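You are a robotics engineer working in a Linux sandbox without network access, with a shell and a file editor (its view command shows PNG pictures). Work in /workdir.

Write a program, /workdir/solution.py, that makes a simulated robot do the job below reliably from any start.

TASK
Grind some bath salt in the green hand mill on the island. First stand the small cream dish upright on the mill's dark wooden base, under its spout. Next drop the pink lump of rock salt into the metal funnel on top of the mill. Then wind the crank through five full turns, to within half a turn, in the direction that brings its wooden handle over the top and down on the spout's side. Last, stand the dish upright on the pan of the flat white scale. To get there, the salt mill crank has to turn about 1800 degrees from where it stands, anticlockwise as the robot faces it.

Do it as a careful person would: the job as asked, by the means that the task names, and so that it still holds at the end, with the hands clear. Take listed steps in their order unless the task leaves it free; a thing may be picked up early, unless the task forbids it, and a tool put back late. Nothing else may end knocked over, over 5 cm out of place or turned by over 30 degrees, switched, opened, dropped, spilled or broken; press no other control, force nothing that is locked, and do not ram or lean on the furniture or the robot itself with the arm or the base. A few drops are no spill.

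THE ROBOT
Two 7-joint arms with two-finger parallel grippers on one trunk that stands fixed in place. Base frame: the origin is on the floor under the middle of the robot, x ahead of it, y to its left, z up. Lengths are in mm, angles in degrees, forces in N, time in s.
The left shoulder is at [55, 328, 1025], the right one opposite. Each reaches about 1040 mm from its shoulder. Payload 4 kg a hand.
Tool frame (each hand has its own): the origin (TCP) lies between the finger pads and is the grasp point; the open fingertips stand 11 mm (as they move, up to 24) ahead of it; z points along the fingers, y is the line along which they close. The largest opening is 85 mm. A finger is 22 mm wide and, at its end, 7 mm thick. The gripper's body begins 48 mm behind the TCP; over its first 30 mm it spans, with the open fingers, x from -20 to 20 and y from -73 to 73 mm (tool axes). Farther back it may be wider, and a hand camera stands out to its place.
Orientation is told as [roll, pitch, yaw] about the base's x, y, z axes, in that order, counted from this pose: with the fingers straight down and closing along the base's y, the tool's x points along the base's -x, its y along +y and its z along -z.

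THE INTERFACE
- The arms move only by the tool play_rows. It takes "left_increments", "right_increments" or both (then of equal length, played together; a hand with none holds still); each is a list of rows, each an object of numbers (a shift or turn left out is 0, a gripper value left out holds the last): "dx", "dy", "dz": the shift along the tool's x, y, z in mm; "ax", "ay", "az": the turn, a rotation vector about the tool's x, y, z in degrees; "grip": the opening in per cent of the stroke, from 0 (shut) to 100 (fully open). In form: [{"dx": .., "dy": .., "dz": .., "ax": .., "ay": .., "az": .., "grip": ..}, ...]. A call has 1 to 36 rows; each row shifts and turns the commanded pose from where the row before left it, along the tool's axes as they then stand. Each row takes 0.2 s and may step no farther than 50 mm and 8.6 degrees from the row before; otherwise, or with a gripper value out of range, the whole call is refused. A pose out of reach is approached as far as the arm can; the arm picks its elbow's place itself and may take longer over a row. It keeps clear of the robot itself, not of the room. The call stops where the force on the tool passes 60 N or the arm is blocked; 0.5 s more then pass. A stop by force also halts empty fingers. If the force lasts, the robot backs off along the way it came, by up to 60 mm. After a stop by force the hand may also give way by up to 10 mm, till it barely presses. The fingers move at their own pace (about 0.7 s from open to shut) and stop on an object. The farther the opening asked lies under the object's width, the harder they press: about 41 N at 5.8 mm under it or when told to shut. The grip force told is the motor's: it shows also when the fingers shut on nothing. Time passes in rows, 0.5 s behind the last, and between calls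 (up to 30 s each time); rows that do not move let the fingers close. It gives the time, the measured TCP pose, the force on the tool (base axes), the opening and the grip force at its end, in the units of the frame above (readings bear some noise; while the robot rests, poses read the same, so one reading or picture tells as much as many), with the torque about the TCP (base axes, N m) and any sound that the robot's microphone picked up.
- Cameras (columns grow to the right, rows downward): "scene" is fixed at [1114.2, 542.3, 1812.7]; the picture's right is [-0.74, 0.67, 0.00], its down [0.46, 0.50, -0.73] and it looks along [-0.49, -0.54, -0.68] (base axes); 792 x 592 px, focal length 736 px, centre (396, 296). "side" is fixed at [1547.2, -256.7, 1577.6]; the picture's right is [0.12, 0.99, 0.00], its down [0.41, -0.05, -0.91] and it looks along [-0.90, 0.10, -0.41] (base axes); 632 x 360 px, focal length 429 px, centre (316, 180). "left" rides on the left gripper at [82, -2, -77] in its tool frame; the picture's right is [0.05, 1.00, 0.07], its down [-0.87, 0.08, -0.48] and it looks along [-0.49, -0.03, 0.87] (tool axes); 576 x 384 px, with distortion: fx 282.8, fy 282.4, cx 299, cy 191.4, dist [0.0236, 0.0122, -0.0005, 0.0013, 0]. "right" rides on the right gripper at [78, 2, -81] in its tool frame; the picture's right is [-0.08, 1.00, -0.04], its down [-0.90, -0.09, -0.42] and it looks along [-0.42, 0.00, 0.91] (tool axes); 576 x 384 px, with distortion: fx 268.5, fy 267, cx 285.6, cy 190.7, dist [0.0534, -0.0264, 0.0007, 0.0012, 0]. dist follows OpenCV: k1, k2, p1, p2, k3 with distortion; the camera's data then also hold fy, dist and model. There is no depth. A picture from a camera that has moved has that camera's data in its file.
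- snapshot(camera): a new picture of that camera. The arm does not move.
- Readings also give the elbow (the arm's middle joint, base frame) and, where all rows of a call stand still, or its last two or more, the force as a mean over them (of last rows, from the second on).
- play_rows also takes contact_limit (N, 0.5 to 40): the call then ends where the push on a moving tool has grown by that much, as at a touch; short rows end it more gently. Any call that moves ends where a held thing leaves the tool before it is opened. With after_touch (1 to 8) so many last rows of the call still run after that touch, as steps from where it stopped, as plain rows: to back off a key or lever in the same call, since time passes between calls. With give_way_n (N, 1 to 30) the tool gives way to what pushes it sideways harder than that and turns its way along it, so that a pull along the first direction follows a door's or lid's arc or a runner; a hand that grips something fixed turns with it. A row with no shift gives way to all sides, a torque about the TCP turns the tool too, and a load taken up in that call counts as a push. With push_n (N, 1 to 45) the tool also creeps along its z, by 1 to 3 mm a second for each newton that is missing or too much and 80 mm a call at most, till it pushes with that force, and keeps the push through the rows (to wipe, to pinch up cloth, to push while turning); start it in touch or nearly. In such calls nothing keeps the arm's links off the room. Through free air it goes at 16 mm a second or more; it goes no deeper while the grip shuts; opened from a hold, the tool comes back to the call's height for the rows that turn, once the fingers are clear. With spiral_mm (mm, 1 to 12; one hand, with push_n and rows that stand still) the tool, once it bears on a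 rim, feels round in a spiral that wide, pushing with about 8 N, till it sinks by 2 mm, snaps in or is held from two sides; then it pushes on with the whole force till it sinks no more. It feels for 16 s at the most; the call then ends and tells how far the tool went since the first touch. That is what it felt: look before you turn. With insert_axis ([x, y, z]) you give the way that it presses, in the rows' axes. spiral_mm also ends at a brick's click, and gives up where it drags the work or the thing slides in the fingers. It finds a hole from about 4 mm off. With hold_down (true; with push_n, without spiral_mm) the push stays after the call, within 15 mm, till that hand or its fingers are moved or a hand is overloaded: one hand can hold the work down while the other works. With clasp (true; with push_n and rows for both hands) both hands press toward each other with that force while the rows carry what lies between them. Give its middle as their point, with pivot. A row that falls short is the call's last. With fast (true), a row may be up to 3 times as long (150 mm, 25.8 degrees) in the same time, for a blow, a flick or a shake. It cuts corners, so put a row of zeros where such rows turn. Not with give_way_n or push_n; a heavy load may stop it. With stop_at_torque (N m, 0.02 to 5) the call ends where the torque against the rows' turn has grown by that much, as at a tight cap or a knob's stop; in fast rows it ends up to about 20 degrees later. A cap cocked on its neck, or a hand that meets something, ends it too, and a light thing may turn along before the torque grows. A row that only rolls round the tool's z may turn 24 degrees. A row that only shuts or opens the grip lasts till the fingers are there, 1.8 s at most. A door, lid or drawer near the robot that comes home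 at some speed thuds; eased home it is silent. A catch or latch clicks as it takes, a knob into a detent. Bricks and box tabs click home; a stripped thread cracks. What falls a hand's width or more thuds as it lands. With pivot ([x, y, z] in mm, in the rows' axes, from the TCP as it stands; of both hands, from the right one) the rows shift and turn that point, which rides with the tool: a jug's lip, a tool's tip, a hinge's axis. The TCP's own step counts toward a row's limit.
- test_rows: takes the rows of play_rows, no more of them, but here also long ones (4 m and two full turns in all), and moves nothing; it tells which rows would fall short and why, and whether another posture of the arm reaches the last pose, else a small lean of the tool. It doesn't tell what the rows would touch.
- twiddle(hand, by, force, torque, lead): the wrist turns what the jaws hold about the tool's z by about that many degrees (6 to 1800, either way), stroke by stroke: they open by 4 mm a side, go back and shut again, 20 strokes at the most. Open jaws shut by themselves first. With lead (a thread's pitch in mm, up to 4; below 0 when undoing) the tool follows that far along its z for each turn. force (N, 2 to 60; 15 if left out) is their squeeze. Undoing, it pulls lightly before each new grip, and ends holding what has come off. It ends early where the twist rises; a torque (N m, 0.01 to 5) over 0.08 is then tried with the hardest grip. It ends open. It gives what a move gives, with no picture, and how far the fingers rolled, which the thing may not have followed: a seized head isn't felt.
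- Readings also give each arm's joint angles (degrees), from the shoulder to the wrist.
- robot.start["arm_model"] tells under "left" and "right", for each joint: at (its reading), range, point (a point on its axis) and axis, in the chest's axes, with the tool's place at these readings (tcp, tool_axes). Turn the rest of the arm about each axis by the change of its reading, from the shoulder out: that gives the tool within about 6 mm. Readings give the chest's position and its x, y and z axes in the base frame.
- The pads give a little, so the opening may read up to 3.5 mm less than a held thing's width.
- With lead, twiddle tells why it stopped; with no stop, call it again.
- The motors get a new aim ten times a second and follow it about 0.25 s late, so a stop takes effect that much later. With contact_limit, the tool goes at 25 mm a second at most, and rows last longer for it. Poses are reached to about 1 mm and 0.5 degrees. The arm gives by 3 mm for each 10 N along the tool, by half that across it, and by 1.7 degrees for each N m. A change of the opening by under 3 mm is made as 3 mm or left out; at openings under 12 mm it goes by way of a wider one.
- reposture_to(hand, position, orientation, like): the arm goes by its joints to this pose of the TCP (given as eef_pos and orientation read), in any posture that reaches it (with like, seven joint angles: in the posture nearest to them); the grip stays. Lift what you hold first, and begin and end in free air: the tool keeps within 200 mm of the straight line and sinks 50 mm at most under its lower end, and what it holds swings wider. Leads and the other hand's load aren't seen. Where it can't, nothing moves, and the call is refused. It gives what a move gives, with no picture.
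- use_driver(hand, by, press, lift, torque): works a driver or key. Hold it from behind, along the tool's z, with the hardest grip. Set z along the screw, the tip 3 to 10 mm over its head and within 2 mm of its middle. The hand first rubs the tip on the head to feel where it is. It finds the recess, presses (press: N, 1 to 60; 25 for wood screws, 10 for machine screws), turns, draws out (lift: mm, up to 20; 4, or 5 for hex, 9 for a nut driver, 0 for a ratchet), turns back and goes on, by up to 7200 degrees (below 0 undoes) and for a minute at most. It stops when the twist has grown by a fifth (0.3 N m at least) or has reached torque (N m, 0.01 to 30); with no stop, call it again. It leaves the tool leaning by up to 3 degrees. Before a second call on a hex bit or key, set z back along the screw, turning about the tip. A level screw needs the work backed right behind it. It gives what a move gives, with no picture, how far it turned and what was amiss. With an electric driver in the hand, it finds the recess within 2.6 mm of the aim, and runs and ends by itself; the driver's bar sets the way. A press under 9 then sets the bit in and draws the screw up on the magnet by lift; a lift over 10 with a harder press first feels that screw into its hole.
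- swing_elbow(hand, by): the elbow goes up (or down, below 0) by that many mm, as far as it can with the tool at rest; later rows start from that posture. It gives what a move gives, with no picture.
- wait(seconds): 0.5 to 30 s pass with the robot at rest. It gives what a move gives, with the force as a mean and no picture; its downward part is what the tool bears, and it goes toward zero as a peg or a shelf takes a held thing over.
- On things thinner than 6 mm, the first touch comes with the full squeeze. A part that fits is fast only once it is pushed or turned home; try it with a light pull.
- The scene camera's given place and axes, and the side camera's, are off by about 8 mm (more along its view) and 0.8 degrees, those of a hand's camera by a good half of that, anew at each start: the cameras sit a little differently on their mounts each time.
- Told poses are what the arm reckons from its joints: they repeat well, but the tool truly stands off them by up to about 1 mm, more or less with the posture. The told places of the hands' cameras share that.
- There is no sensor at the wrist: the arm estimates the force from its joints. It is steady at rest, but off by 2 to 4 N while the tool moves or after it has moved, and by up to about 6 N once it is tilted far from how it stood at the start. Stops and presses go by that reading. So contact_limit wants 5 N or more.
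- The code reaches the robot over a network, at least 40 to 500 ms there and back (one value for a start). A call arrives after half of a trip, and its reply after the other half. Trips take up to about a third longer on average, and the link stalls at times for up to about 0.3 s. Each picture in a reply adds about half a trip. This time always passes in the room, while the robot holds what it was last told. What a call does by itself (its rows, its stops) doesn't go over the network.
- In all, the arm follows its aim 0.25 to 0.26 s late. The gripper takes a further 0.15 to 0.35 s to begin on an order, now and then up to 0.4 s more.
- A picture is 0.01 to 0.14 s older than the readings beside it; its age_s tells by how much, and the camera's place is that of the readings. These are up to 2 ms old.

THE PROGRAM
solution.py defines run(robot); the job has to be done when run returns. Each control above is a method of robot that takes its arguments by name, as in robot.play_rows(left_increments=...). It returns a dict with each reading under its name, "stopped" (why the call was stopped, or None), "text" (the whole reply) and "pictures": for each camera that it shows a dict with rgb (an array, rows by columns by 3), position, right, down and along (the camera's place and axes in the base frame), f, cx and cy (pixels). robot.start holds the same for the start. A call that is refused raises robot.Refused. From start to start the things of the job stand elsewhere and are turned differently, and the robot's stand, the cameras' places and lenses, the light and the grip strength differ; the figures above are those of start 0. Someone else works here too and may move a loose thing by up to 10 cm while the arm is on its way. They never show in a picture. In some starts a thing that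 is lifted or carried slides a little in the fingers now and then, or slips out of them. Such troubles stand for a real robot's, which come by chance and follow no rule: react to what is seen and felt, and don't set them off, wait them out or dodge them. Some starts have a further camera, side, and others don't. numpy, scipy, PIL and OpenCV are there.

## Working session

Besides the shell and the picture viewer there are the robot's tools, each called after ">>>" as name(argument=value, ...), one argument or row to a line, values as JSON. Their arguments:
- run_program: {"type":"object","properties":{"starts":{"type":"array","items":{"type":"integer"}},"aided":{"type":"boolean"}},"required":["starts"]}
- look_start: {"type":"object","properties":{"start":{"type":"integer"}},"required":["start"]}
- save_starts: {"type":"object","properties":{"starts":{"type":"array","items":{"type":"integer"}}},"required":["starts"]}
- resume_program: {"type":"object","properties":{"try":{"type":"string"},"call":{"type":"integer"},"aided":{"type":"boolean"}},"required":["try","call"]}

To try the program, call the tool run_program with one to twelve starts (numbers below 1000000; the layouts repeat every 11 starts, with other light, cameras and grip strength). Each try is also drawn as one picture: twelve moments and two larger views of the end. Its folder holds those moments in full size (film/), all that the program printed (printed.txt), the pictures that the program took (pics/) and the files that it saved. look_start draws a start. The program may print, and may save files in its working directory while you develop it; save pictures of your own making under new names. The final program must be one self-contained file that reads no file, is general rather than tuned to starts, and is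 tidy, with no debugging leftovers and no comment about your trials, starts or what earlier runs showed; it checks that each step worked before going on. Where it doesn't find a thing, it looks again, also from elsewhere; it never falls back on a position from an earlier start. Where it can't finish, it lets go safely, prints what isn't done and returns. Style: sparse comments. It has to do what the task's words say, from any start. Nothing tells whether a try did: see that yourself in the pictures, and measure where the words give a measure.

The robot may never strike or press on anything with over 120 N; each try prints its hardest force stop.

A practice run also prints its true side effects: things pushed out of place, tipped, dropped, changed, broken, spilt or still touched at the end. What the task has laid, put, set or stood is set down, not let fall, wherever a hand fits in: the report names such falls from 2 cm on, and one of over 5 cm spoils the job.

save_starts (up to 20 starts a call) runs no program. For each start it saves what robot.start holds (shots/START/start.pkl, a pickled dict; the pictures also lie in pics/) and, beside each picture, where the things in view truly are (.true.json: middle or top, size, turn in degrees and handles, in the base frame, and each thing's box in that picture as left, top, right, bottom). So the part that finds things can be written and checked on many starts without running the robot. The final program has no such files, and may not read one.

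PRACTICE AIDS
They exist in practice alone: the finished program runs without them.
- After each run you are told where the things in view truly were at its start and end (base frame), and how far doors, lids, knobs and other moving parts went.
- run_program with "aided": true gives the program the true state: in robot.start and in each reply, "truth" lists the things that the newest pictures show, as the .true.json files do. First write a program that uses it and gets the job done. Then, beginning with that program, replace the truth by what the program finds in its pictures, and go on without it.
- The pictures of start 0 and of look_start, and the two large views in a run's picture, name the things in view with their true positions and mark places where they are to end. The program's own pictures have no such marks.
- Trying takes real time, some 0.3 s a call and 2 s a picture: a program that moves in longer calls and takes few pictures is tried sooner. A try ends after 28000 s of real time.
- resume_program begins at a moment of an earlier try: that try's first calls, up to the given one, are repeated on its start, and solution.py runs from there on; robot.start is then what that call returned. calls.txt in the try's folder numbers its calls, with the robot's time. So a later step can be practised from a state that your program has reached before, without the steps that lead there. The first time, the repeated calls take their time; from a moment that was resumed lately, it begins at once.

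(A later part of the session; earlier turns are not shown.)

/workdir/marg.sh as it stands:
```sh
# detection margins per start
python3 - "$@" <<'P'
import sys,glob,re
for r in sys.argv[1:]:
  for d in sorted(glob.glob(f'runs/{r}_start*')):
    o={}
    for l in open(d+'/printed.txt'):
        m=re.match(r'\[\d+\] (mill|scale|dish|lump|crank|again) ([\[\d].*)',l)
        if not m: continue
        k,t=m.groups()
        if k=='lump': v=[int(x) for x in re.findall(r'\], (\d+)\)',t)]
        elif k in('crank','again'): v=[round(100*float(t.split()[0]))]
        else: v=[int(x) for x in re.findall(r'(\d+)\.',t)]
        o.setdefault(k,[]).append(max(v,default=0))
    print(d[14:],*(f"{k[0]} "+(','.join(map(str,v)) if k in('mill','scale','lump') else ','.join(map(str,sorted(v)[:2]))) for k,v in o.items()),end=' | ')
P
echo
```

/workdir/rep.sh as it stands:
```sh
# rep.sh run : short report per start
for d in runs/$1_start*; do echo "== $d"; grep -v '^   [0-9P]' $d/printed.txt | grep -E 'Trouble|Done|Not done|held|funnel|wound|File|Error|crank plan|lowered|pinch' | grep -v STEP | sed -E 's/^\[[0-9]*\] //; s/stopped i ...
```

>>> run_program(
  starts=[57,58,59,60,61,62,63,64,65,66,67,68],
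)

```text
start 57: the program ran to its end; ended at 468 s after 236 calls; force stops 0; side effects: none; picture: runs/020_start57/film.png
truly, at the start (base frame, mm): salt dish middle [543.0, -305.0, 912.0], turned 116.0 degrees; stand under the mill's chute top [687.0, -93.0, 907.0], turned -145.0 degrees; rock salt lump middle [463.0, -487.0, 901.0], turned -137.0 degrees; salt mill middle [711.0, -128.0, 1020.0], turned -145.0 degrees; salt mill crank middle [653.0, -217.0, 1119.0], turned to 0.0 degrees (shut 0.0, open 360.0); herb scale pan top [231.0, -739.0, 909.0], turned -139.0 degrees; granite pestle middle [258.0, -503.0, 909.0], turned 39.0 degrees; resin tear middle [569.0, -449.0, 904.0], turned 95.0 degrees; resin tear middle [550.0, -493.0, 904.0], turned 90.0 degrees; resin tear middle [530.0, -536.0, 904.0], turned 121.0 degrees; lump tray middle [572.0, -503.0, 900.0], turned -115.0 degrees; granite mortar middle [404.0, -618.0, 927.0], turned 41.0 degrees
truly, at the end (base frame, mm): salt dish middle [240.0, -740.0, 930.0], turned 132.0 degrees; stand under the mill's chute top [687.0, -93.0, 907.0], turned -146.0 degrees; rock salt lump middle [12684.0, 48184.0, -100002.0], turned -95.0 degrees; salt mill middle [711.0, -129.0, 1020.0], turned -146.0 degrees; salt mill crank middle [652.0, -218.0, 1119.0], turned to 1799.1 degrees (shut 0.0, open 360.0); herb scale pan top [231.0, -739.0, 909.0], turned -139.0 degrees; granite mortar middle [404.0, -618.0, 927.0], turned 41.0 degrees; granite pestle middle [258.0, -503.0, 909.0], turned 39.0 degrees
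truly, parts that move: salt mill crank turns from 0 (shut) to 360 (open) degrees: 0 at the start, 0 to 1799.1 on the way, 1799.1 at the end; herb scale tare button slides from 0 (shut) to 2 (open) mm: -0 at the start, -0 to -0 on the way, -0 at the end; sachets drawer slides from 0 (shut) to 274 (open) mm: 0 at the start, 0 to 0 on the way, 0 at the end; labels drawer slides from 0 (shut) to 274 (open) mm: -0 at the start, -0 to -0 on the way, -0 at the end; salt drawer slides from 0 (shut) to 274 (open) mm: 0 at the start, 0 to 0 on the way, 0 at the end

start 58: the program ran to its end; ended at 470 s after 239 calls; force stops 0; side effects: none; picture: runs/020_start58/film.png
truly, at the start (base frame, mm): salt dish middle [542.0, -506.0, 911.0], turned 153.0 degrees; stand under the mill's chute top [722.0, -319.0, 907.0], turned 148.0 degrees; rock salt lump middle [452.0, -553.0, 901.0], turned -1.0 degrees; salt mill middle [699.0, -356.0, 1019.0], turned 148.0 degrees; salt mill crank middle [594.0, -336.0, 1118.0], turned to 0.0 degrees (shut 0.0, open 360.0); herb scale pan top [316.0, -969.0, 909.0], turned -129.0 degrees; resin tear middle [554.0, -653.0, 904.0], turned 53.0 degrees
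truly, at the end (base frame, mm): salt dish middle [319.0, -969.0, 929.0], turned 151.0 degrees; stand under the mill's chute top [721.0, -319.0, 907.0], turned 148.0 degrees; rock salt lump middle [4250.0, 49360.0, -100002.0], turned -98.0 degrees; salt mill middle [698.0, -355.0, 1019.0], turned 148.0 degrees; salt mill crank middle [591.0, -340.0, 1118.0], turned to 1797.4 degrees (shut 0.0, open 360.0); herb scale pan top [316.0, -969.0, 909.0], turned -129.0 degrees
truly, parts that move: salt mill crank turns from 0 (shut) to 360 (open) degrees: 0 at the start, -0.6 to 1797.4 on the way, 1797.4 at the end; herb scale tare button slides from 0 (shut) to 2 (open) mm: -0 at the start, -0 to -0 on the way, -0 at the end; sachets drawer slides from 0 (shut) to 274 (open) mm: 0 at the start, 0 to 0 on the way, 0 at the end; salt drawer slides from 0 (shut) to 274 (open) mm: 0 at the start, 0 to 0 on the way, 0 at the end; labels drawer slides from 0 (shut) to 274 (open) mm: -0 at the start, -0 to -0 on the way, -0 at the end; sealer arm turns from 0 (shut) to 20 (open) degrees: -0 at the start, -0 to -0 on the way, -0 at the end

start 59: the program ran to its end; ended at 484 s after 239 calls; force stops 0; side effects: none; picture: runs/020_start59/film.png
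truly, at the start (base frame, mm): salt dish middle [565.0, 166.0, 920.0], turned 81.0 degrees; stand under the mill's chute top [632.0, 383.0, 916.0], turned -66.0 degrees; rock salt lump middle [593.0, 57.0, 910.0], turned 111.0 degrees; salt mill middle [671.0, 401.0, 1028.0], turned -66.0 degrees; salt mill crank middle [748.0, 327.0, 1127.0], turned to 0.0 degrees (shut 0.0, open 360.0); herb scale pan top [724.0, -311.0, 918.0], turned -92.0 degrees; herb scale tare button middle [618.0, -363.0, 919.0], slid to -0.0 (shut 0.0, open 2.0); open tea sachet middle [563.0, -516.0, 905.0]; granite pestle middle [570.0, -130.0, 917.0], turned 86.0 degrees; open bath salt sachet middle [560.0, -596.0, 905.0]; herb scale middle [706.0, -311.0, 909.0], turned -92.0 degrees; open foot soak sachet middle [557.0, -676.0, 905.0]
truly, at the end (base frame, mm): salt dish middle [722.0, -311.0, 938.0], turned 50.0 degrees; stand under the mill's chute top [633.0, 383.0, 916.0], turned -65.0 degrees; rock salt lump middle [-26562.0, 42166.0, -99990.0], turned 3.0 degrees; salt mill middle [672.0, 401.0, 1028.0], turned -65.0 degrees; salt mill crank middle [752.0, 329.0, 1127.0], turned to 1798.2 degrees (shut 0.0, open 360.0); herb scale pan top [724.0, -311.0, 918.0], turned -92.0 degrees
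truly, parts that move: salt mill crank turns from 0 (shut) to 360 (open) degrees: 0 at the start, 0 to 1798.2 on the way, 1798.2 at the end; herb scale tare button slides from 0 (shut) to 2 (open) mm: -0 at the start, -0 to -0 on the way, -0 at the end; sealer arm turns from 0 (shut) to 20 (open) degrees: -0 at the start, -0 to -0 on the way, -0 at the end; sachets drawer slides from 0 (shut) to 274 (open) mm: 0 at the start, 0 to 0 on the way, 0 at the end; labels drawer slides from 0 (shut) to 274 (open) mm: -0 at the start, -0 to -0 on the way, -0 at the end

start 60: the program ran to its end; ended at 476 s after 234 calls; force stops 0; side effects: none; picture: runs/020_start60/film.png
truly, at the start (base frame, mm): salt dish middle [541.0, -201.0, 921.0], turned -157.0 degrees; stand under the mill's chute top [715.0, -138.0, 916.0], turned -113.0 degrees; rock salt lump middle [627.0, -333.0, 910.0], turned 163.0 degrees; salt mill middle [755.0, -155.0, 1028.0], turned -113.0 degrees; salt mill crank middle [753.0, -262.0, 1127.0], turned to 0.0 degrees (shut 0.0, open 360.0); herb scale pan top [258.0, -710.0, 918.0], turned -135.0 degrees; resin tear middle [551.0, -439.0, 913.0], turned 63.0 degrees; resin tear middle [598.0, -433.0, 913.0], turned 32.0 degrees; lump tray middle [601.0, -458.0, 909.0], turned -173.0 degrees; resin tear middle [645.0, -426.0, 913.0], turned 37.0 degrees; granite mortar middle [424.0, -578.0, 936.0], turned 45.0 degrees; granite pestle middle [272.0, -472.0, 918.0], turned 43.0 degrees; hot plate plug middle [722.0, -625.0, 1026.0], turned 45.0 degrees; sachets drawer middle [624.0, -247.0, 739.0], slid to 0.0 (shut 0.0, open 274.0); hot plate cord middle [717.0, -667.0, 925.0]
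truly, at the end (base frame, mm): salt dish middle [258.0, -707.0, 939.0], turned -173.0 degrees; stand under the mill's chute top [719.0, -139.0, 916.0], turned -112.0 degrees; rock salt lump middle [9827.0, 48861.0, -100000.0], turned -98.0 degrees; salt mill middle [759.0, -155.0, 1028.0], turned -112.0 degrees; salt mill crank middle [761.0, -263.0, 1127.0], turned to 1798.5 degrees (shut 0.0, open 360.0); herb scale pan top [258.0, -710.0, 918.0], turned -135.0 degrees; granite mortar middle [424.0, -578.0, 936.0], turned 45.0 degrees; granite pestle middle [272.0, -472.0, 918.0], turned 43.0 degrees; sachet sealer plug middle [335.0, -887.0, 1026.0], turned -135.0 degrees; herb drier plug middle [501.0, -842.0, 1026.0], turned 45.0 degrees; herb scale middle [246.0, -697.0, 909.0], turned -135.0 degrees
truly, parts that move: salt mill crank turns from 0 (shut) to 360 (open) degrees: 0 at the start, -0.4 to 1798.5 on the way, 1798.5 at the end; sachets drawer slides from 0 (shut) to 274 (open) mm: 0 at the start, 0 to 0 on the way, 0 at the end; herb scale tare button slides from 0 (shut) to 2 (open) mm: -0 at the start, -0 to -0 on the way, -0 at the end; labels drawer slides from 0 (shut) to 274 (open) mm: -0 at the start, -0 to -0 on the way, -0 at the end; salt drawer slides from 0 (shut) to 274 (open) mm: 0 at the start, 0 to 0 on the way, 0 at the end; sealer arm turns from 0 (shut) to 20 (open) degrees: -0 at the start, -0 to -0 on the way, -0 at the end

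start 61: the program ran to its end; ended at 500 s after 248 calls; force stops 0; side effects: none; picture: runs/020_start61/film.png
truly, at the start (base frame, mm): salt dish middle [824.0, -6.0, 914.0], turned -180.0 degrees; stand under the mill's chute top [746.0, 271.0, 909.0], turned -167.0 degrees; rock salt lump middle [765.0, -174.0, 903.0], turned 180.0 degrees; salt mill middle [756.0, 229.0, 1021.0], turned -167.0 degrees; salt mill crank middle [669.0, 167.0, 1120.0], turned to 0.0 degrees (shut 0.0, open 360.0); herb scale pan top [907.0, -514.0, 911.0], turned -89.0 degrees; granite pestle middle [745.0, -340.0, 911.0], turned 89.0 degrees
truly, at the end (base frame, mm): salt dish middle [904.0, -512.0, 932.0], turned 145.0 degrees; stand under the mill's chute top [746.0, 271.0, 909.0], turned -167.0 degrees; rock salt lump middle [-28146.0, 40762.0, -100006.0], turned -144.0 degrees; salt mill middle [756.0, 229.0, 1021.0], turned -167.0 degrees; salt mill crank middle [667.0, 173.0, 1120.0], turned to 1804.6 degrees (shut 0.0, open 360.0); herb scale pan top [907.0, -514.0, 911.0], turned -89.0 degrees
truly, parts that move: salt mill crank turns from 0 (shut) to 360 (open) degrees: 0 at the start, 0 to 1804.6 on the way, 1804.6 at the end; herb scale tare button slides from 0 (shut) to 2 (open) mm: -0 at the start, -0 to -0 on the way, -0 at the end; salt drawer slides from 0 (shut) to 274 (open) mm: 0 at the start, 0 to 0 on the way, 0 at the end; sachets drawer slides from 0 (shut) to 274 (open) mm: 0 at the start, 0 to 0 on the way, 0 at the end; labels drawer slides from 0 (shut) to 274 (open) mm: -0 at the start, -0 to -0 on the way, -0 at the end

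start 62: the program ran to its end; ended at 494 s after 249 calls; force stops 0; side effects: none; picture: runs/020_start62/film.png
truly, at the start (base frame, mm): salt dish middle [542.0, -51.0, 912.0], turned 83.0 degrees; stand under the mill's chute top [561.0, 313.0, 908.0], turned -74.0 degrees; rock salt lump middle [672.0, 134.0, 902.0], turned -61.0 degrees; salt mill middle [602.0, 325.0, 1020.0], turned -74.0 degrees; salt mill crank middle [668.0, 241.0, 1119.0], turned to -0.0 degrees (shut 0.0, open 360.0); herb scale pan top [653.0, -410.0, 910.0], turned -97.0 degrees; granite pestle middle [515.0, -216.0, 910.0], turned 81.0 degrees; herb scale tare button middle [543.0, -452.0, 911.0], slid to -0.0 (shut 0.0, open 2.0); herb scale middle [635.0, -408.0, 901.0], turned -97.0 degrees; open tea sachet middle [474.0, -600.0, 897.0]; granite mortar middle [700.0, -204.0, 928.0], turned 83.0 degrees; open bath salt sachet middle [464.0, -679.0, 897.0]
truly, at the end (base frame, mm): salt dish middle [652.0, -408.0, 930.0], turned 66.0 degrees; stand under the mill's chute top [562.0, 313.0, 908.0], turned -73.0 degrees; rock salt lump middle [-22766.0, 44312.0, -100009.0], turned -83.0 degrees; salt mill middle [603.0, 325.0, 1020.0], turned -73.0 degrees; salt mill crank middle [669.0, 242.0, 1119.0], turned to 1800.6 degrees (shut 0.0, open 360.0); herb scale pan top [653.0, -410.0, 910.0], turned -97.0 degrees; open tea sachet middle [474.0, -600.0, 897.0]
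truly, parts that move: salt mill crank turns from 0 (shut) to 360 (open) degrees: -0 at the start, -0 to 1800.7 on the way, 1800.6 at the end; herb scale tare button slides from 0 (shut) to 2 (open) mm: -0 at the start, -0 to -0 on the way, -0 at the end; sealer arm turns from 0 (shut) to 20 (open) degrees: -0 at the start, -0 to -0 on the way, -0 at the end; salt drawer slides from 0 (shut) to 274 (open) mm: 0 at the start, 0 to 0 on the way, 0 at the end; sachets drawer slides from 0 (shut) to 274 (open) mm: 0 at the start, 0 to 0 on the way, 0 at the end; labels drawer slides from 0 (shut) to 274 (open) mm: -0 at the start, -0 to -0 on the way, -0 at the end

start 63: the program ran to its end; ended at 545 s after 241 calls; force stops 0; side effects: none; picture: runs/020_start63/film.png
truly, at the start (base frame, mm): salt dish middle [523.0, -93.0, 917.0], turned -31.0 degrees; stand under the mill's chute top [580.0, 238.0, 912.0], turned -133.0 degrees; rock salt lump middle [508.0, 42.0, 906.0], turned 177.0 degrees; salt mill middle [612.0, 208.0, 1025.0], turned -133.0 degrees; salt mill crank middle [573.0, 109.0, 1124.0], turned to 0.0 degrees (shut 0.0, open 360.0); herb scale pan top [990.0, -316.0, 914.0], turned -45.0 degrees; shea butter block middle [706.0, 444.0, 911.0], turned -179.0 degrees; shea butter block middle [748.0, 401.0, 911.0], turned 163.0 degrees; granite pestle middle [753.0, -304.0, 914.0], turned 133.0 degrees
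truly, at the end (base frame, mm): salt dish middle [988.0, -315.0, 935.0], turned -51.0 degrees; stand under the mill's chute top [580.0, 237.0, 912.0], turned -133.0 degrees; rock salt lump middle [-48631.0, 9020.0, -99997.0], turned -95.0 degrees; salt mill middle [611.0, 207.0, 1025.0], turned -133.0 degrees; salt mill crank middle [573.0, 108.0, 1124.0], turned to 1799.7 degrees (shut 0.0, open 360.0); herb scale pan top [990.0, -316.0, 914.0], turned -45.0 degrees
truly, parts that move: salt mill crank turns from 0 (shut) to 360 (open) degrees: 0 at the start, 0 to 1799.7 on the way, 1799.7 at the end; herb scale tare button slides from 0 (shut) to 2 (open) mm: -0 at the start, -0 to -0 on the way, -0 at the end; salt drawer slides from 0 (shut) to 274 (open) mm: 0 at the start, 0 to 0 on the way, 0 at the end; sachets drawer slides from 0 (shut) to 274 (open) mm: 0 at the start, 0 to 0 on the way, 0 at the end; labels drawer slides from 0 (shut) to 274 (open) mm: -0 at the start, -0 to -0 on the way, -0 at the end

start 64: the program ran to its end; ended at 614 s after 255 calls; force stops 0; side effects: none; picture: runs/020_start64/film.png
truly, at the start (base frame, mm): salt dish middle [561.0, -20.0, 928.0], turned -90.0 degrees; stand under the mill's chute top [843.0, 5.0, 924.0], turned -173.0 degrees; rock salt lump middle [555.0, -315.0, 918.0], turned 130.0 degrees; salt mill middle [848.0, -37.0, 1036.0], turned -173.0 degrees; salt mill crank middle [754.0, -88.0, 1135.0], turned to 0.0 degrees (shut 0.0, open 360.0); herb scale pan top [732.0, -698.0, 926.0], turned -91.0 degrees; granite pestle middle [576.0, -519.0, 925.0], turned 87.0 degrees; resin tear middle [750.0, -276.0, 921.0], turned 168.0 degrees
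truly, at the end (base frame, mm): salt dish middle [729.0, -697.0, 946.0], turned -95.0 degrees; stand under the mill's chute top [842.0, 5.0, 924.0], turned -173.0 degrees; rock salt lump middle [-27012.0, 41471.0, -99992.0], turned -121.0 degrees; salt mill middle [847.0, -38.0, 1036.0], turned -173.0 degrees; salt mill crank middle [754.0, -92.0, 1135.0], turned to 1797.9 degrees (shut 0.0, open 360.0); herb scale pan top [732.0, -698.0, 926.0], turned -91.0 degrees
truly, parts that move: salt mill crank turns from 0 (shut) to 360 (open) degrees: 0 at the start, -0.5 to 1797.9 on the way, 1797.9 at the end; herb scale tare button slides from 0 (shut) to 2 (open) mm: -0 at the start, -0 to -0 on the way, -0 at the end; sachets drawer slides from 0 (shut) to 274 (open) mm: 0 at the start, 0 to 0 on the way, 0 at the end; labels drawer slides from 0 (shut) to 274 (open) mm: -0 at the start, -0 to -0 on the way, -0 at the end; salt drawer slides from 0 (shut) to 274 (open) mm: 0 at the start, 0 to 0 on the way, 0 at the end

start 65: the program ran to its end; ended at 485 s after 239 calls; force stops 0; side effects: none; picture: runs/020_start65/film.png
truly, at the start (base frame, mm): salt dish middle [646.0, 292.0, 925.0], turned -96.0 degrees; stand under the mill's chute top [565.0, 458.0, 920.0], turned -87.0 degrees; rock salt lump middle [641.0, 197.0, 914.0], turned 62.0 degrees; salt mill middle [608.0, 460.0, 1033.0], turned -87.0 degrees; salt mill crank middle [652.0, 363.0, 1132.0], turned to 0.0 degrees (shut 0.0, open 360.0); herb scale pan top [726.0, -262.0, 922.0], turned -85.0 degrees; herb scale tare button middle [627.0, -325.0, 924.0], slid to -0.0 (shut 0.0, open 2.0); open tea sachet middle [588.0, -484.0, 910.0]; granite pestle middle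 [552.0, -99.0, 922.0], turned 93.0 degrees; open bath salt sachet middle [595.0, -563.0, 910.0]; herb scale middle [708.0, -263.0, 913.0], turned -85.0 degrees; open foot soak sachet middle [601.0, -643.0, 910.0]; resin tear middle [736.0, 193.0, 917.0], turned 105.0 degrees
truly, at the end (base frame, mm): salt dish middle [722.0, -264.0, 943.0], turned -89.0 degrees; stand under the mill's chute top [567.0, 458.0, 920.0], turned -87.0 degrees; rock salt lump middle [-31127.0, 38896.0, -99995.0], turned 14.0 degrees; salt mill middle [610.0, 460.0, 1033.0], turned -87.0 degrees; salt mill crank middle [658.0, 364.0, 1132.0], turned to 1798.5 degrees (shut 0.0, open 360.0); herb scale pan top [726.0, -262.0, 922.0], turned -85.0 degrees
truly, parts that move: salt mill crank turns from 0 (shut) to 360 (open) degrees: 0 at the start, -0.6 to 1798.5 on the way, 1798.5 at the end; herb scale tare button slides from 0 (shut) to 2 (open) mm: -0 at the start, -0 to -0 on the way, -0 at the end; sealer arm turns from 0 (shut) to 20 (open) degrees: -0 at the start, -0 to -0 on the way, -0 at the end; sachets drawer slides from 0 (shut) to 274 (open) mm: 0 at the start, 0 to 0 on the way, 0 at the end; labels drawer slides from 0 (shut) to 274 (open) mm: -0 at the start, -0 to -0 on the way, -0 at the end; salt drawer slides from 0 (shut) to 274 (open) mm: 0 at the start, 0 to 0 on the way, 0 at the end

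start 66: the program ran to its end; ended at 510 s after 241 calls; force stops 0; side effects: none; picture: runs/020_start66/film.png
truly, at the start (base frame, mm): salt dish middle [604.0, -116.0, 917.0], turned 88.0 degrees; stand under the mill's chute top [638.0, 258.0, 912.0], turned -167.0 degrees; rock salt lump middle [744.0, -172.0, 906.0], turned 101.0 degrees; salt mill middle [648.0, 216.0, 1024.0], turned -167.0 degrees; salt mill crank middle [560.0, 155.0, 1123.0], turned to 0.0 degrees (shut 0.0, open 360.0); herb scale pan top [814.0, -489.0, 914.0], turned -85.0 degrees; granite pestle middle [640.0, -327.0, 914.0], turned 93.0 degrees
truly, at the end (base frame, mm): salt dish middle [813.0, -489.0, 935.0], turned 83.0 degrees; stand under the mill's chute top [638.0, 257.0, 912.0], turned -167.0 degrees; rock salt lump middle [-31094.0, 38635.0, -100003.0], turned 123.0 degrees; salt mill middle [648.0, 215.0, 1024.0], turned -167.0 degrees; salt mill crank middle [560.0, 153.0, 1123.0], turned to 1798.6 degrees (shut 0.0, open 360.0); herb scale pan top [814.0, -489.0, 914.0], turned -85.0 degrees
truly, parts that move: salt mill crank turns from 0 (shut) to 360 (open) degrees: 0 at the start, -0.6 to 1798.6 on the way, 1798.6 at the end; herb scale tare button slides from 0 (shut) to 2 (open) mm: -0 at the start, -0 to -0 on the way, -0 at the end; sachets drawer slides from 0 (shut) to 274 (open) mm: 0 at the start, 0 to 0 on the way, 0 at the end; salt drawer slides from 0 (shut) to 274 (open) mm: 0 at the start, 0 to 0 on the way, 0 at the end; labels drawer slides from 0 (shut) to 274 (open) mm: -0 at the start, -0 to -0 on the way, -0 at the end; sealer arm turns from 0 (shut) to 20 (open) degrees: -0 at the start, -0 to -0 on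 the way, -0 at the end

start 67: the program ran to its end; ended at 555 s after 241 calls; force stops 0; side effects: none; picture: runs/020_start67/film.png
truly, at the start (base frame, mm): salt dish middle [522.0, 144.0, 923.0], turned -163.0 degrees; stand under the mill's chute top [697.0, 527.0, 918.0], turned -101.0 degrees; rock salt lump middle [528.0, 238.0, 912.0], turned 41.0 degrees; salt mill middle [739.0, 519.0, 1031.0], turned -101.0 degrees; salt mill crank middle [759.0, 414.0, 1130.0], turned to 0.0 degrees (shut 0.0, open 360.0); herb scale pan top [737.0, -226.0, 920.0], turned -84.0 degrees; open tea sachet middle [603.0, -450.0, 908.0]; herb scale tare button middle [639.0, -291.0, 921.0], slid to -0.0 (shut 0.0, open 2.0); open bath salt sachet middle [611.0, -530.0, 908.0]; granite pestle middle [560.0, -67.0, 920.0], turned 94.0 degrees; herb scale middle [719.0, -228.0, 911.0], turned -84.0 degrees; open foot soak sachet middle [619.0, -609.0, 908.0]; resin tear middle [733.0, 240.0, 915.0], turned 122.0 degrees; resin tear middle [736.0, 193.0, 915.0], turned 117.0 degrees
truly, at the end (base frame, mm): salt dish middle [735.0, -226.0, 941.0], turned -172.0 degrees; stand under the mill's chute top [696.0, 528.0, 918.0], turned -102.0 degrees; rock salt lump middle [-31837.0, 38335.0, -99998.0], turned 63.0 degrees; salt mill middle [738.0, 519.0, 1031.0], turned -102.0 degrees; salt mill crank middle [757.0, 414.0, 1130.0], turned to 1799.6 degrees (shut 0.0, open 360.0); herb scale pan top [737.0, -226.0, 920.0], turned -84.0 degrees
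truly, parts that move: salt mill crank turns from 0 (shut) to 360 (open) degrees: 0 at the start, -1.1 to 1799.6 on the way, 1799.6 at the end; herb scale tare button slides from 0 (shut) to 2 (open) mm: -0 at the start, -0 to -0 on the way, -0 at the end; sealer arm turns from 0 (shut) to 20 (open) degrees: -0 at the start, -0 to -0 on the way, -0 at the end; sachets drawer slides from 0 (shut) to 274 (open) mm: 0 at the start, 0 to 0 on the way, 0 at the end; salt drawer slides from 0 (shut) to 274 (open) mm: 0 at the start, 0 to 0 on the way, 0 at the end

start 68: the program ran to its end; ended at 548 s after 248 calls; force stops 0; side effects: none; picture: runs/020_start68/film.png
truly, at the start (base frame, mm): salt dish middle [543.0, -305.0, 912.0], turned 116.0 degrees; stand under the mill's chute top [687.0, -93.0, 907.0], turned -145.0 degrees; rock salt lump middle [463.0, -487.0, 901.0], turned -137.0 degrees; salt mill middle [711.0, -128.0, 1020.0], turned -145.0 degrees; salt mill crank middle [653.0, -217.0, 1119.0], turned to 0.0 degrees (shut 0.0, open 360.0); herb scale pan top [231.0, -739.0, 909.0], turned -139.0 degrees; granite pestle middle [258.0, -503.0, 909.0], turned 39.0 degrees; resin tear middle [569.0, -449.0, 904.0], turned 95.0 degrees; resin tear middle [550.0, -493.0, 904.0], turned 90.0 degrees; resin tear middle [530.0, -536.0, 904.0], turned 121.0 degrees; lump tray middle [572.0, -503.0, 900.0], turned -115.0 degrees; granite mortar middle [404.0, -618.0, 927.0], turned 41.0 degrees
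truly, at the end (base frame, mm): salt dish middle [232.0, -738.0, 930.0], turned 115.0 degrees; stand under the mill's chute top [687.0, -93.0, 907.0], turned -145.0 degrees; rock salt lump middle [12685.0, 48196.0, -100008.0], turned -38.0 degrees; salt mill middle [711.0, -129.0, 1020.0], turned -145.0 degrees; salt mill crank middle [652.0, -217.0, 1119.0], turned to 1800.2 degrees (shut 0.0, open 360.0); herb scale pan top [231.0, -739.0, 909.0], turned -139.0 degrees; granite mortar middle [404.0, -618.0, 927.0], turned 41.0 degrees; granite pestle middle [258.0, -503.0, 909.0], turned 39.0 degrees
truly, parts that move: salt mill crank turns from 0 (shut) to 360 (open) degrees: 0 at the start, -0.1 to 1800.2 on the way, 1800.2 at the end; herb scale tare button slides from 0 (shut) to 2 (open) mm: -0 at the start, -0 to -0 on the way, -0 at the end; sachets drawer slides from 0 (shut) to 274 (open) mm: 0 at the start, 0 to 0 on the way, 0 at the end; salt drawer slides from 0 (shut) to 274 (open) mm: 0 at the start, 0 to 0 on the way, 0 at the end; labels drawer slides from 0 (shut) to 274 (open) mm: -0 at the start, -0 to -0 on the way, -0 at the end; sealer arm turns from 0 (shut) to 20 (open) degrees: -0 at the start, -0 to -0 on the way, -0 at the end
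```

```bash
cd /workdir; sh rep.sh 020 700; sh marg.sh 020
```

```text
== runs/020_start57
pinch right 7.9 lean 32;h 0.58 tilt 1.0;h 0.61 tilt 2.1;low 0.5 T;funnel 0.75 1.0;wound 0;left [(6.7, 30, 75, 180, 12, 0)];right [(5.3, 40, -30, 0, 12, 0)];wound 1798;pinch right 8.5 lean 32;h 0.64 tilt 0.6;h 0.28 tilt 11.8;low 8.5 T;Done.;

== runs/020_start58
pinch right 8.6 lean 32;h 0.63 tilt 1.0;h 0.71 tilt 0.8;low -0.2 T;funnel 0.71 1.0;wound 0;left [(6, 40, 75, 180, 12, 0)];right [(5.4, 40, 30, 0, 12, 0)];wound 1797;pinch right 8.9 lean 32;h 0.71 tilt 1.0;h 0.37 tilt 5.3;low 2.4 T;Done.;

== runs/020_start59
pinch left 6.9 lean 32;h 0.64 tilt 1.0;h 0.64 tilt 0.4;low -1.2 T;funnel 0.82 1.0;wound 0;left [(6.7, 20, 60, 180, 12, 0)];right [];wound 1797;pinch right 11.1 lean 46;h 0.65 tilt 1.0;h 0.49 tilt 1.0;low -0.9 T;Done.;

== runs/020_start60
pinch right 7.5 lean 32;h 0.68 tilt 0.4;h 0.67 tilt 0.7;low 1.3 T;funnel 0.41 1.0;wound 0;left [];right [(6.2, 40, 30, 0, 12, 0)];wound 1798;pinch right 8.4 lean 32;h 0.58 tilt 1.3;h 0.39 tilt 3.9;low -3.7 T;Done.;

== runs/020_start61
pinch left 8.7 lean 46;h 0.63 tilt 1.8;h 0.71 tilt 0.5;low -1. T;funnel 0.75 1.0;wound 0;left [(5.3, 50, -15, 0, 12, 0)];right [(5.2, 40, -90, 180, 12, 0)];wound 1804;pinch right 13.3 lean 61;h 0.57 tilt 1.8;h 0.48 tilt 2.1;low -2.8 T;Done.;

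== runs/020_start62
pinch left 7.7 lean 32;Trouble: the dish is no longer where it was.;pinch left 7.3 lean 32;h 0.69 tilt 1.2;h 0.7 tilt 0.6;low -0.8 T;funnel 0.7 1.0;wound 0;left [(5.9, 30, 60, 180, 12, 0)];right [(7.5, 40, 75, 0, 12, 0)];wound 1800;pinch right 9.0 lean 32;h 0.65 tilt 1.4;h 0.53 tilt 4.4;low -0.1 T;Done.;

== runs/020_start63
pinch left 6.9 lean 32;h 0.62 tilt 1.3;h 0.62 tilt 1.9;low -0.2 T;funnel 0.52 1.0;wound 0;left [(5.4, 40, 15, 0, 12, 0)];right [(5.4, 50, -45, 0, 12, 0)];wound 1799;pinch right 12.4 lean 46;h 0.59 tilt 0.9;h 0.35 tilt 1.0;low -1.8 None;Done.;

== runs/020_start64
pinch left 9.1 lean 46;Trouble: the dish is no longer where it was.;pinch left 9.0 lean 46;h 0.5 tilt 1.2;h 0.62 tilt 0.6;low -0.2 T;funnel 0.77 1.0;wound 0;left [(6.7, 30, 75, 180, 12, 0)];right [(5.5, 50, 30, 0, 12, 0)];wound 1797;pinch right 10.5 lean 46;h 0.59 tilt 1.1;h 0.43 tilt 0.6;low -1.3 T;Done.;

== runs/020_start65
pinch left 7.2 lean 32;h 0.66 tilt 1.4;h 0.67 tilt 0.6;low -0.1 T;funnel 0.77 1.0;wound 0;left [(5.6, 30, 45, 180, 12, 0)];right [(8.7, 50, 75, 0, 12, 0)];wound 1798;pinch left 10.3 lean 46;h 0.57 tilt 0.8;h 0.49 tilt 7.9;low -2.9 T;Done.;

== runs/020_start66
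pinch left 7.2 lean 32;h 0.69 tilt 1.8;h 0.51 tilt 4.9;low -0.2 T;funnel 0.81 1.0;wound 0;left [(5.4, 40, -30, 0, 12, 0)];right [(5.7, 50, 0, 0, 12, 0)];wound 1798;pinch right 10.5 lean 46;h 0.57 tilt 1.2;h 0.39 tilt 10.1;low 1.6 T;Done.;

== runs/020_start67
pinch left 7.3 lean 32;h 0.69 tilt 1.1;h 0.62 tilt 0.8;low -1.6 T;funnel 0.89 1.0;wound 0;left [(8.6, 40, 75, 0, 12, 11)];right [];wound 1799;pinch left 10.1 lean 46;h 0.53 tilt 0.9;h 0.35 tilt 5.8;low -2.1 T;Done.;

== runs/020_start68
pinch right 7.9 lean 32;Trouble: the dish is no longer where it was.;pinch left 7.9 lean 32;h 0.58 tilt 0.5;h 0.62 tilt 0.7;low 0.2 T;funnel 0.65 1.0;wound 0;left [(6.7, 30, 75, 180, 12, 0)];right [(5.3, 40, -30, 0, 12, 0)];wound 1800;pinch right 8.4 lean 32;h 0.62 tilt 0.6;h 0.39 tilt 1.8;low 1.3 T;Done.;

57 m 60 s 70 c 46,46 d 62,71 l 118,115 a 16,33 | 58 m 57 s 77 c 47,49 d 68,73 l 131,115 a 36,44 | 59 m 52 s 80 c 43,43 d 63,74 l 127,115 a 33,41 | 60 m 60 s 71 c 47,50 d 64,67 l 132,115 a 37,37 | 61 m 63 s 82 c 51,51 d 42,68 l 120,115 a 36,44 | 62 m 61 s 80 c 48,48 d 70,74 l 136,115 a 33,36 | 63 m 52 s 78 c 46,48 d 56,67 l 134,115 a 32,38 | 64 m 57 s 75 c 48,49 d 62,66 l 113,114 a 49,51 | 65 m 54 s 77 c 49,54 d 68,72 l 138,115 a 33,38 | 66 m 64 s 80 c 53,53 d 60,73 l 130,115 a 32,37 | 67 m 56 s 76 c 44,46 d 65,72 l 117,114 a 29,35 | 68 m 54 s 74 c 44,45 d 21,62 l 121,115 a 36,36 | 
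```

View /workdir/runs/020_start57/film.png

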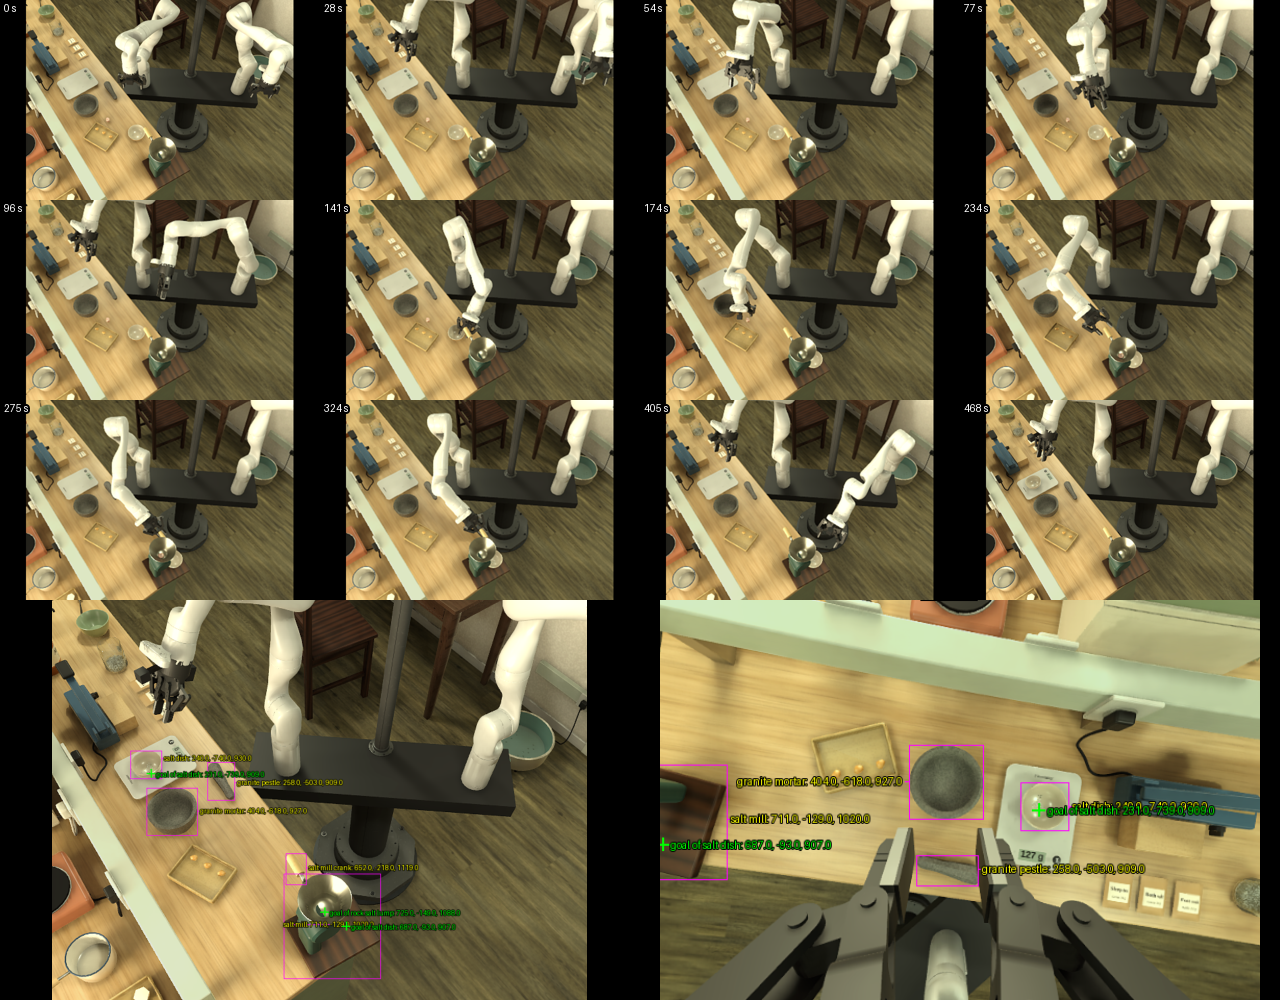

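```bash
cd /workdir; cat t18.py; cat src/dbg.py; for s in 57 66 67; do grep -E "again|held|lowered" runs/020_start$s/printed.txt | grep -v PIC | tail -7 | tr '\n' ';'; echo; done
```

```text
"""held dish overlays: t18.py FOLDER:k ... (k-th held picture)"""
import sys,pickle,glob
import devsol as S
from devsol import *
tiles=[]
for a in sys.argv[1:]:
    s,k=a.split(':'); d=sorted(glob.glob(f'runs/*_start{s}/shots.pkl'))[-1]; sh,cal=pickle.load(open(d,'rb'))
    I=[i for i,x in enumerate(sh) if 'held_dish' in x['tag']]; i=I[int(k)]; x=sh[i]
    c=Camera(x['pic'],x['tool']); c.pose=cal[x['cam']]; v=View(c,x['pic']['rgb'],camera_pose(x['pic']),x['opening'])
    p,sz=x['things']['dish']
    if int(k)%2==0: p=shift(22*UP)@p
    e=Thing(DISH,p,DISH_MARKS,sz); h=find_held_dish(v,e,x['tool']); print(a,'expected agreement',round(agreement([v],e),2))
    im=cv2.resize(x['pic']['rgb'],None,fx=1.5,fy=1.5)
    for t,col in ((e,(255,0,0)),(h,(0,0,255))):
        if t:
            for q in v.project(t.at(ring(RIM*UP,48)))[::2]: cv2.circle(im,tuple(np.round((q+.5)*1.5-.5).astype(int)),1,col,-1)
    tiles.append(im[96:,110:760])
while len(tiles)%2: tiles.append(0*tiles[0])
cv2.imwrite('v/a.png',np.vstack([np.hstack(tiles[i:i+2]) for i in range(0,len(tiles),2)])[...,::-1])


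import pickle, time
np.set_printoptions(suppress=True, precision=1, linewidth=200, legacy='1.25')
SHOTS=[]; T0=time.process_time()
def dbg(*a): print('[%d]'%(time.process_time()-T0),*a)
def dbg_state(d, h, n):
    L=d.state
    extra={k:v for k,v in L.items() if k not in d.robot.start and 'allow' not in k and k!='truth' and 'mean force' not in k}
    print('  ',L['t'],h[0].upper(),n,L[h+'_eef_pos'],'F',L[h+'_wrist_force'],'w',L[h+'_grip_width'],L[h+'_gripper_force'],'q',[round(x) for x in L[h+'_joint angles']],L['stopped'] or '',extra or '')
def dbg_things(s): return {n:(t.pose.copy(),t.size) for n in ('mill','crank','dish','lump','scale','worktop') if (t:=getattr(s,n))}
def dbg_view(s, hand, pic):
    import sys
    f=sys._getframe(2); names=[]
    while f and f.f_code.co_name!='run': names.append(f.f_code.co_name); f=f.f_back
    tag='/'.join(n for n in names[::-1] if n[0]!='<')
    print('   PIC',len(SHOTS),hand,tag)
    SHOTS.append(dict(tag=tag,cam=hand,pic=pic,tool=s.driver.pose(hand),opening=s.driver.opening(hand),things=dbg_things(s)))
def dbg_scene(s):
    for n,(p,k) in dbg_things(s).items(): print('SCENE',n,place_of(p),round(float(bearing(p[:3,0])),1),round(k,3),end='; ')
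    print([place_of(c.pose) for c in s.cameras.values()], s.worktop and s.worktop.parts[0].ends[0])
def dbg_end(job):
    dbg_scene(job.scene); dbg('END')
    pickle.dump((SHOTS,{h:c.pose for h,c in job.scene.cameras.items()}),open('shots.pkl','wb')); SHOTS.clear()
    print(' '*3000)
def dbg_path(s,p):
    l=s.worktop.local(place_of(p)); lo=s.worktop.parts[0].ends[0]; w=norm(np.diff(l,axis=0))
    dbg('way len %d high %d/%d inland %d'%(w.sum(),(l[1:,2]@w)/w.sum(),l[:,2].max(),(l[:,:2]-lo[:2]).min()))


def tilt_of(pose):
    return np.degrees(np.arccos(np.clip(pose[..., 2, 2], -1, 1)))


[44] again 0.54 [-2.4  0.2  0. ];[45] again 0.73 [1.4 0.7 0. ];[52] held 0.64 [ 0.5 -0.1 -1.4] tilt 0.6;[57] held 0.28 [-11.3  -1.8   4.8] tilt 11.8;[57] again 0.72 [-0.5 -3.2  0. ];[57] lowered [0.  0.5 8.5] stopped in row 5 (right hand): the force on the tool changed by as much as was asked; the commanded pose now lies on the row's line, as far along as the tool got;[57] again 0.68 [-0.4  0.4  0. ];
[45] again 0.65 [-0.9  1.4  0. ];[46] again 0.75 [ 0.3 -0.2  0. ];[54] held 0.57 [-1.6 -0.8 -0.6] tilt 1.2;[59] held 0.39 [ 2.7  1.3 -1. ] tilt 10.1;[59] again 0.6 [-1.  -1.2  0. ];[59] lowered [-0.3 -0.2  1.6] stopped in row 10 (right hand): the force on the tool changed by as much as was asked; the commanded pose now lies on the row's line, as far along as the tool got;[60] again 0.63 [-1.4  0.1  0. ];
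[43] again 0.55 [1.5 2.1 0. ];[44] again 0.72 [ 1.  -0.2  0. ];[50] held 0.53 [-1.4  1.3 -1. ] tilt 0.9;[56] held 0.35 [ 1.1 -0.1 -2.3] tilt 5.8;[56] again 0.52 [-2.6  1.9  0. ];[56] lowered [-0.2 -0.3 -2.1] stopped in row 12 (left hand): the force on the tool changed by as much as was asked; the commanded pose now lies on the row's line, as far along as the tool got;[56] again 0.75 [-0.  -0.5  0. ];
```

```bash
cd /workdir; export OMP_NUM_THREADS=1 OPENBLAS_NUM_THREADS=1; python3 t18.py 57:2 57:3 66:2 66:3; grep -B1 -A1 -E "again 0.1" runs/020_start57/printed.txt | cut -c1-150
```

```text
[0] held 0.64 [-0.4 -0.2 -0.2] tilt 1.2
57:2 expected agreement 0.48
[0] held 0.28 [-11.5  -1.7   4.8] tilt 11.9
57:3 expected agreement 0.23
[0] held 0.58 [-1.4 -0.6 -0.9] tilt 1.1
66:2 expected agreement 0.36
[0] held 0.36 [ 2.5  1.5 -0.3] tilt 4.6
66:3 expected agreement 0.25
[32] again 0.37 [0.1 0.6 0. ]
[33] again 0.16 [ 46.2 -70.3   0. ]
   158.3 R 1 [682.2, -46.9, 962.6] F [-0.5, -1.4, -1.1] w 8.4 37.1 q [20, 46, -33, 67, 56, 65, -59]  
```

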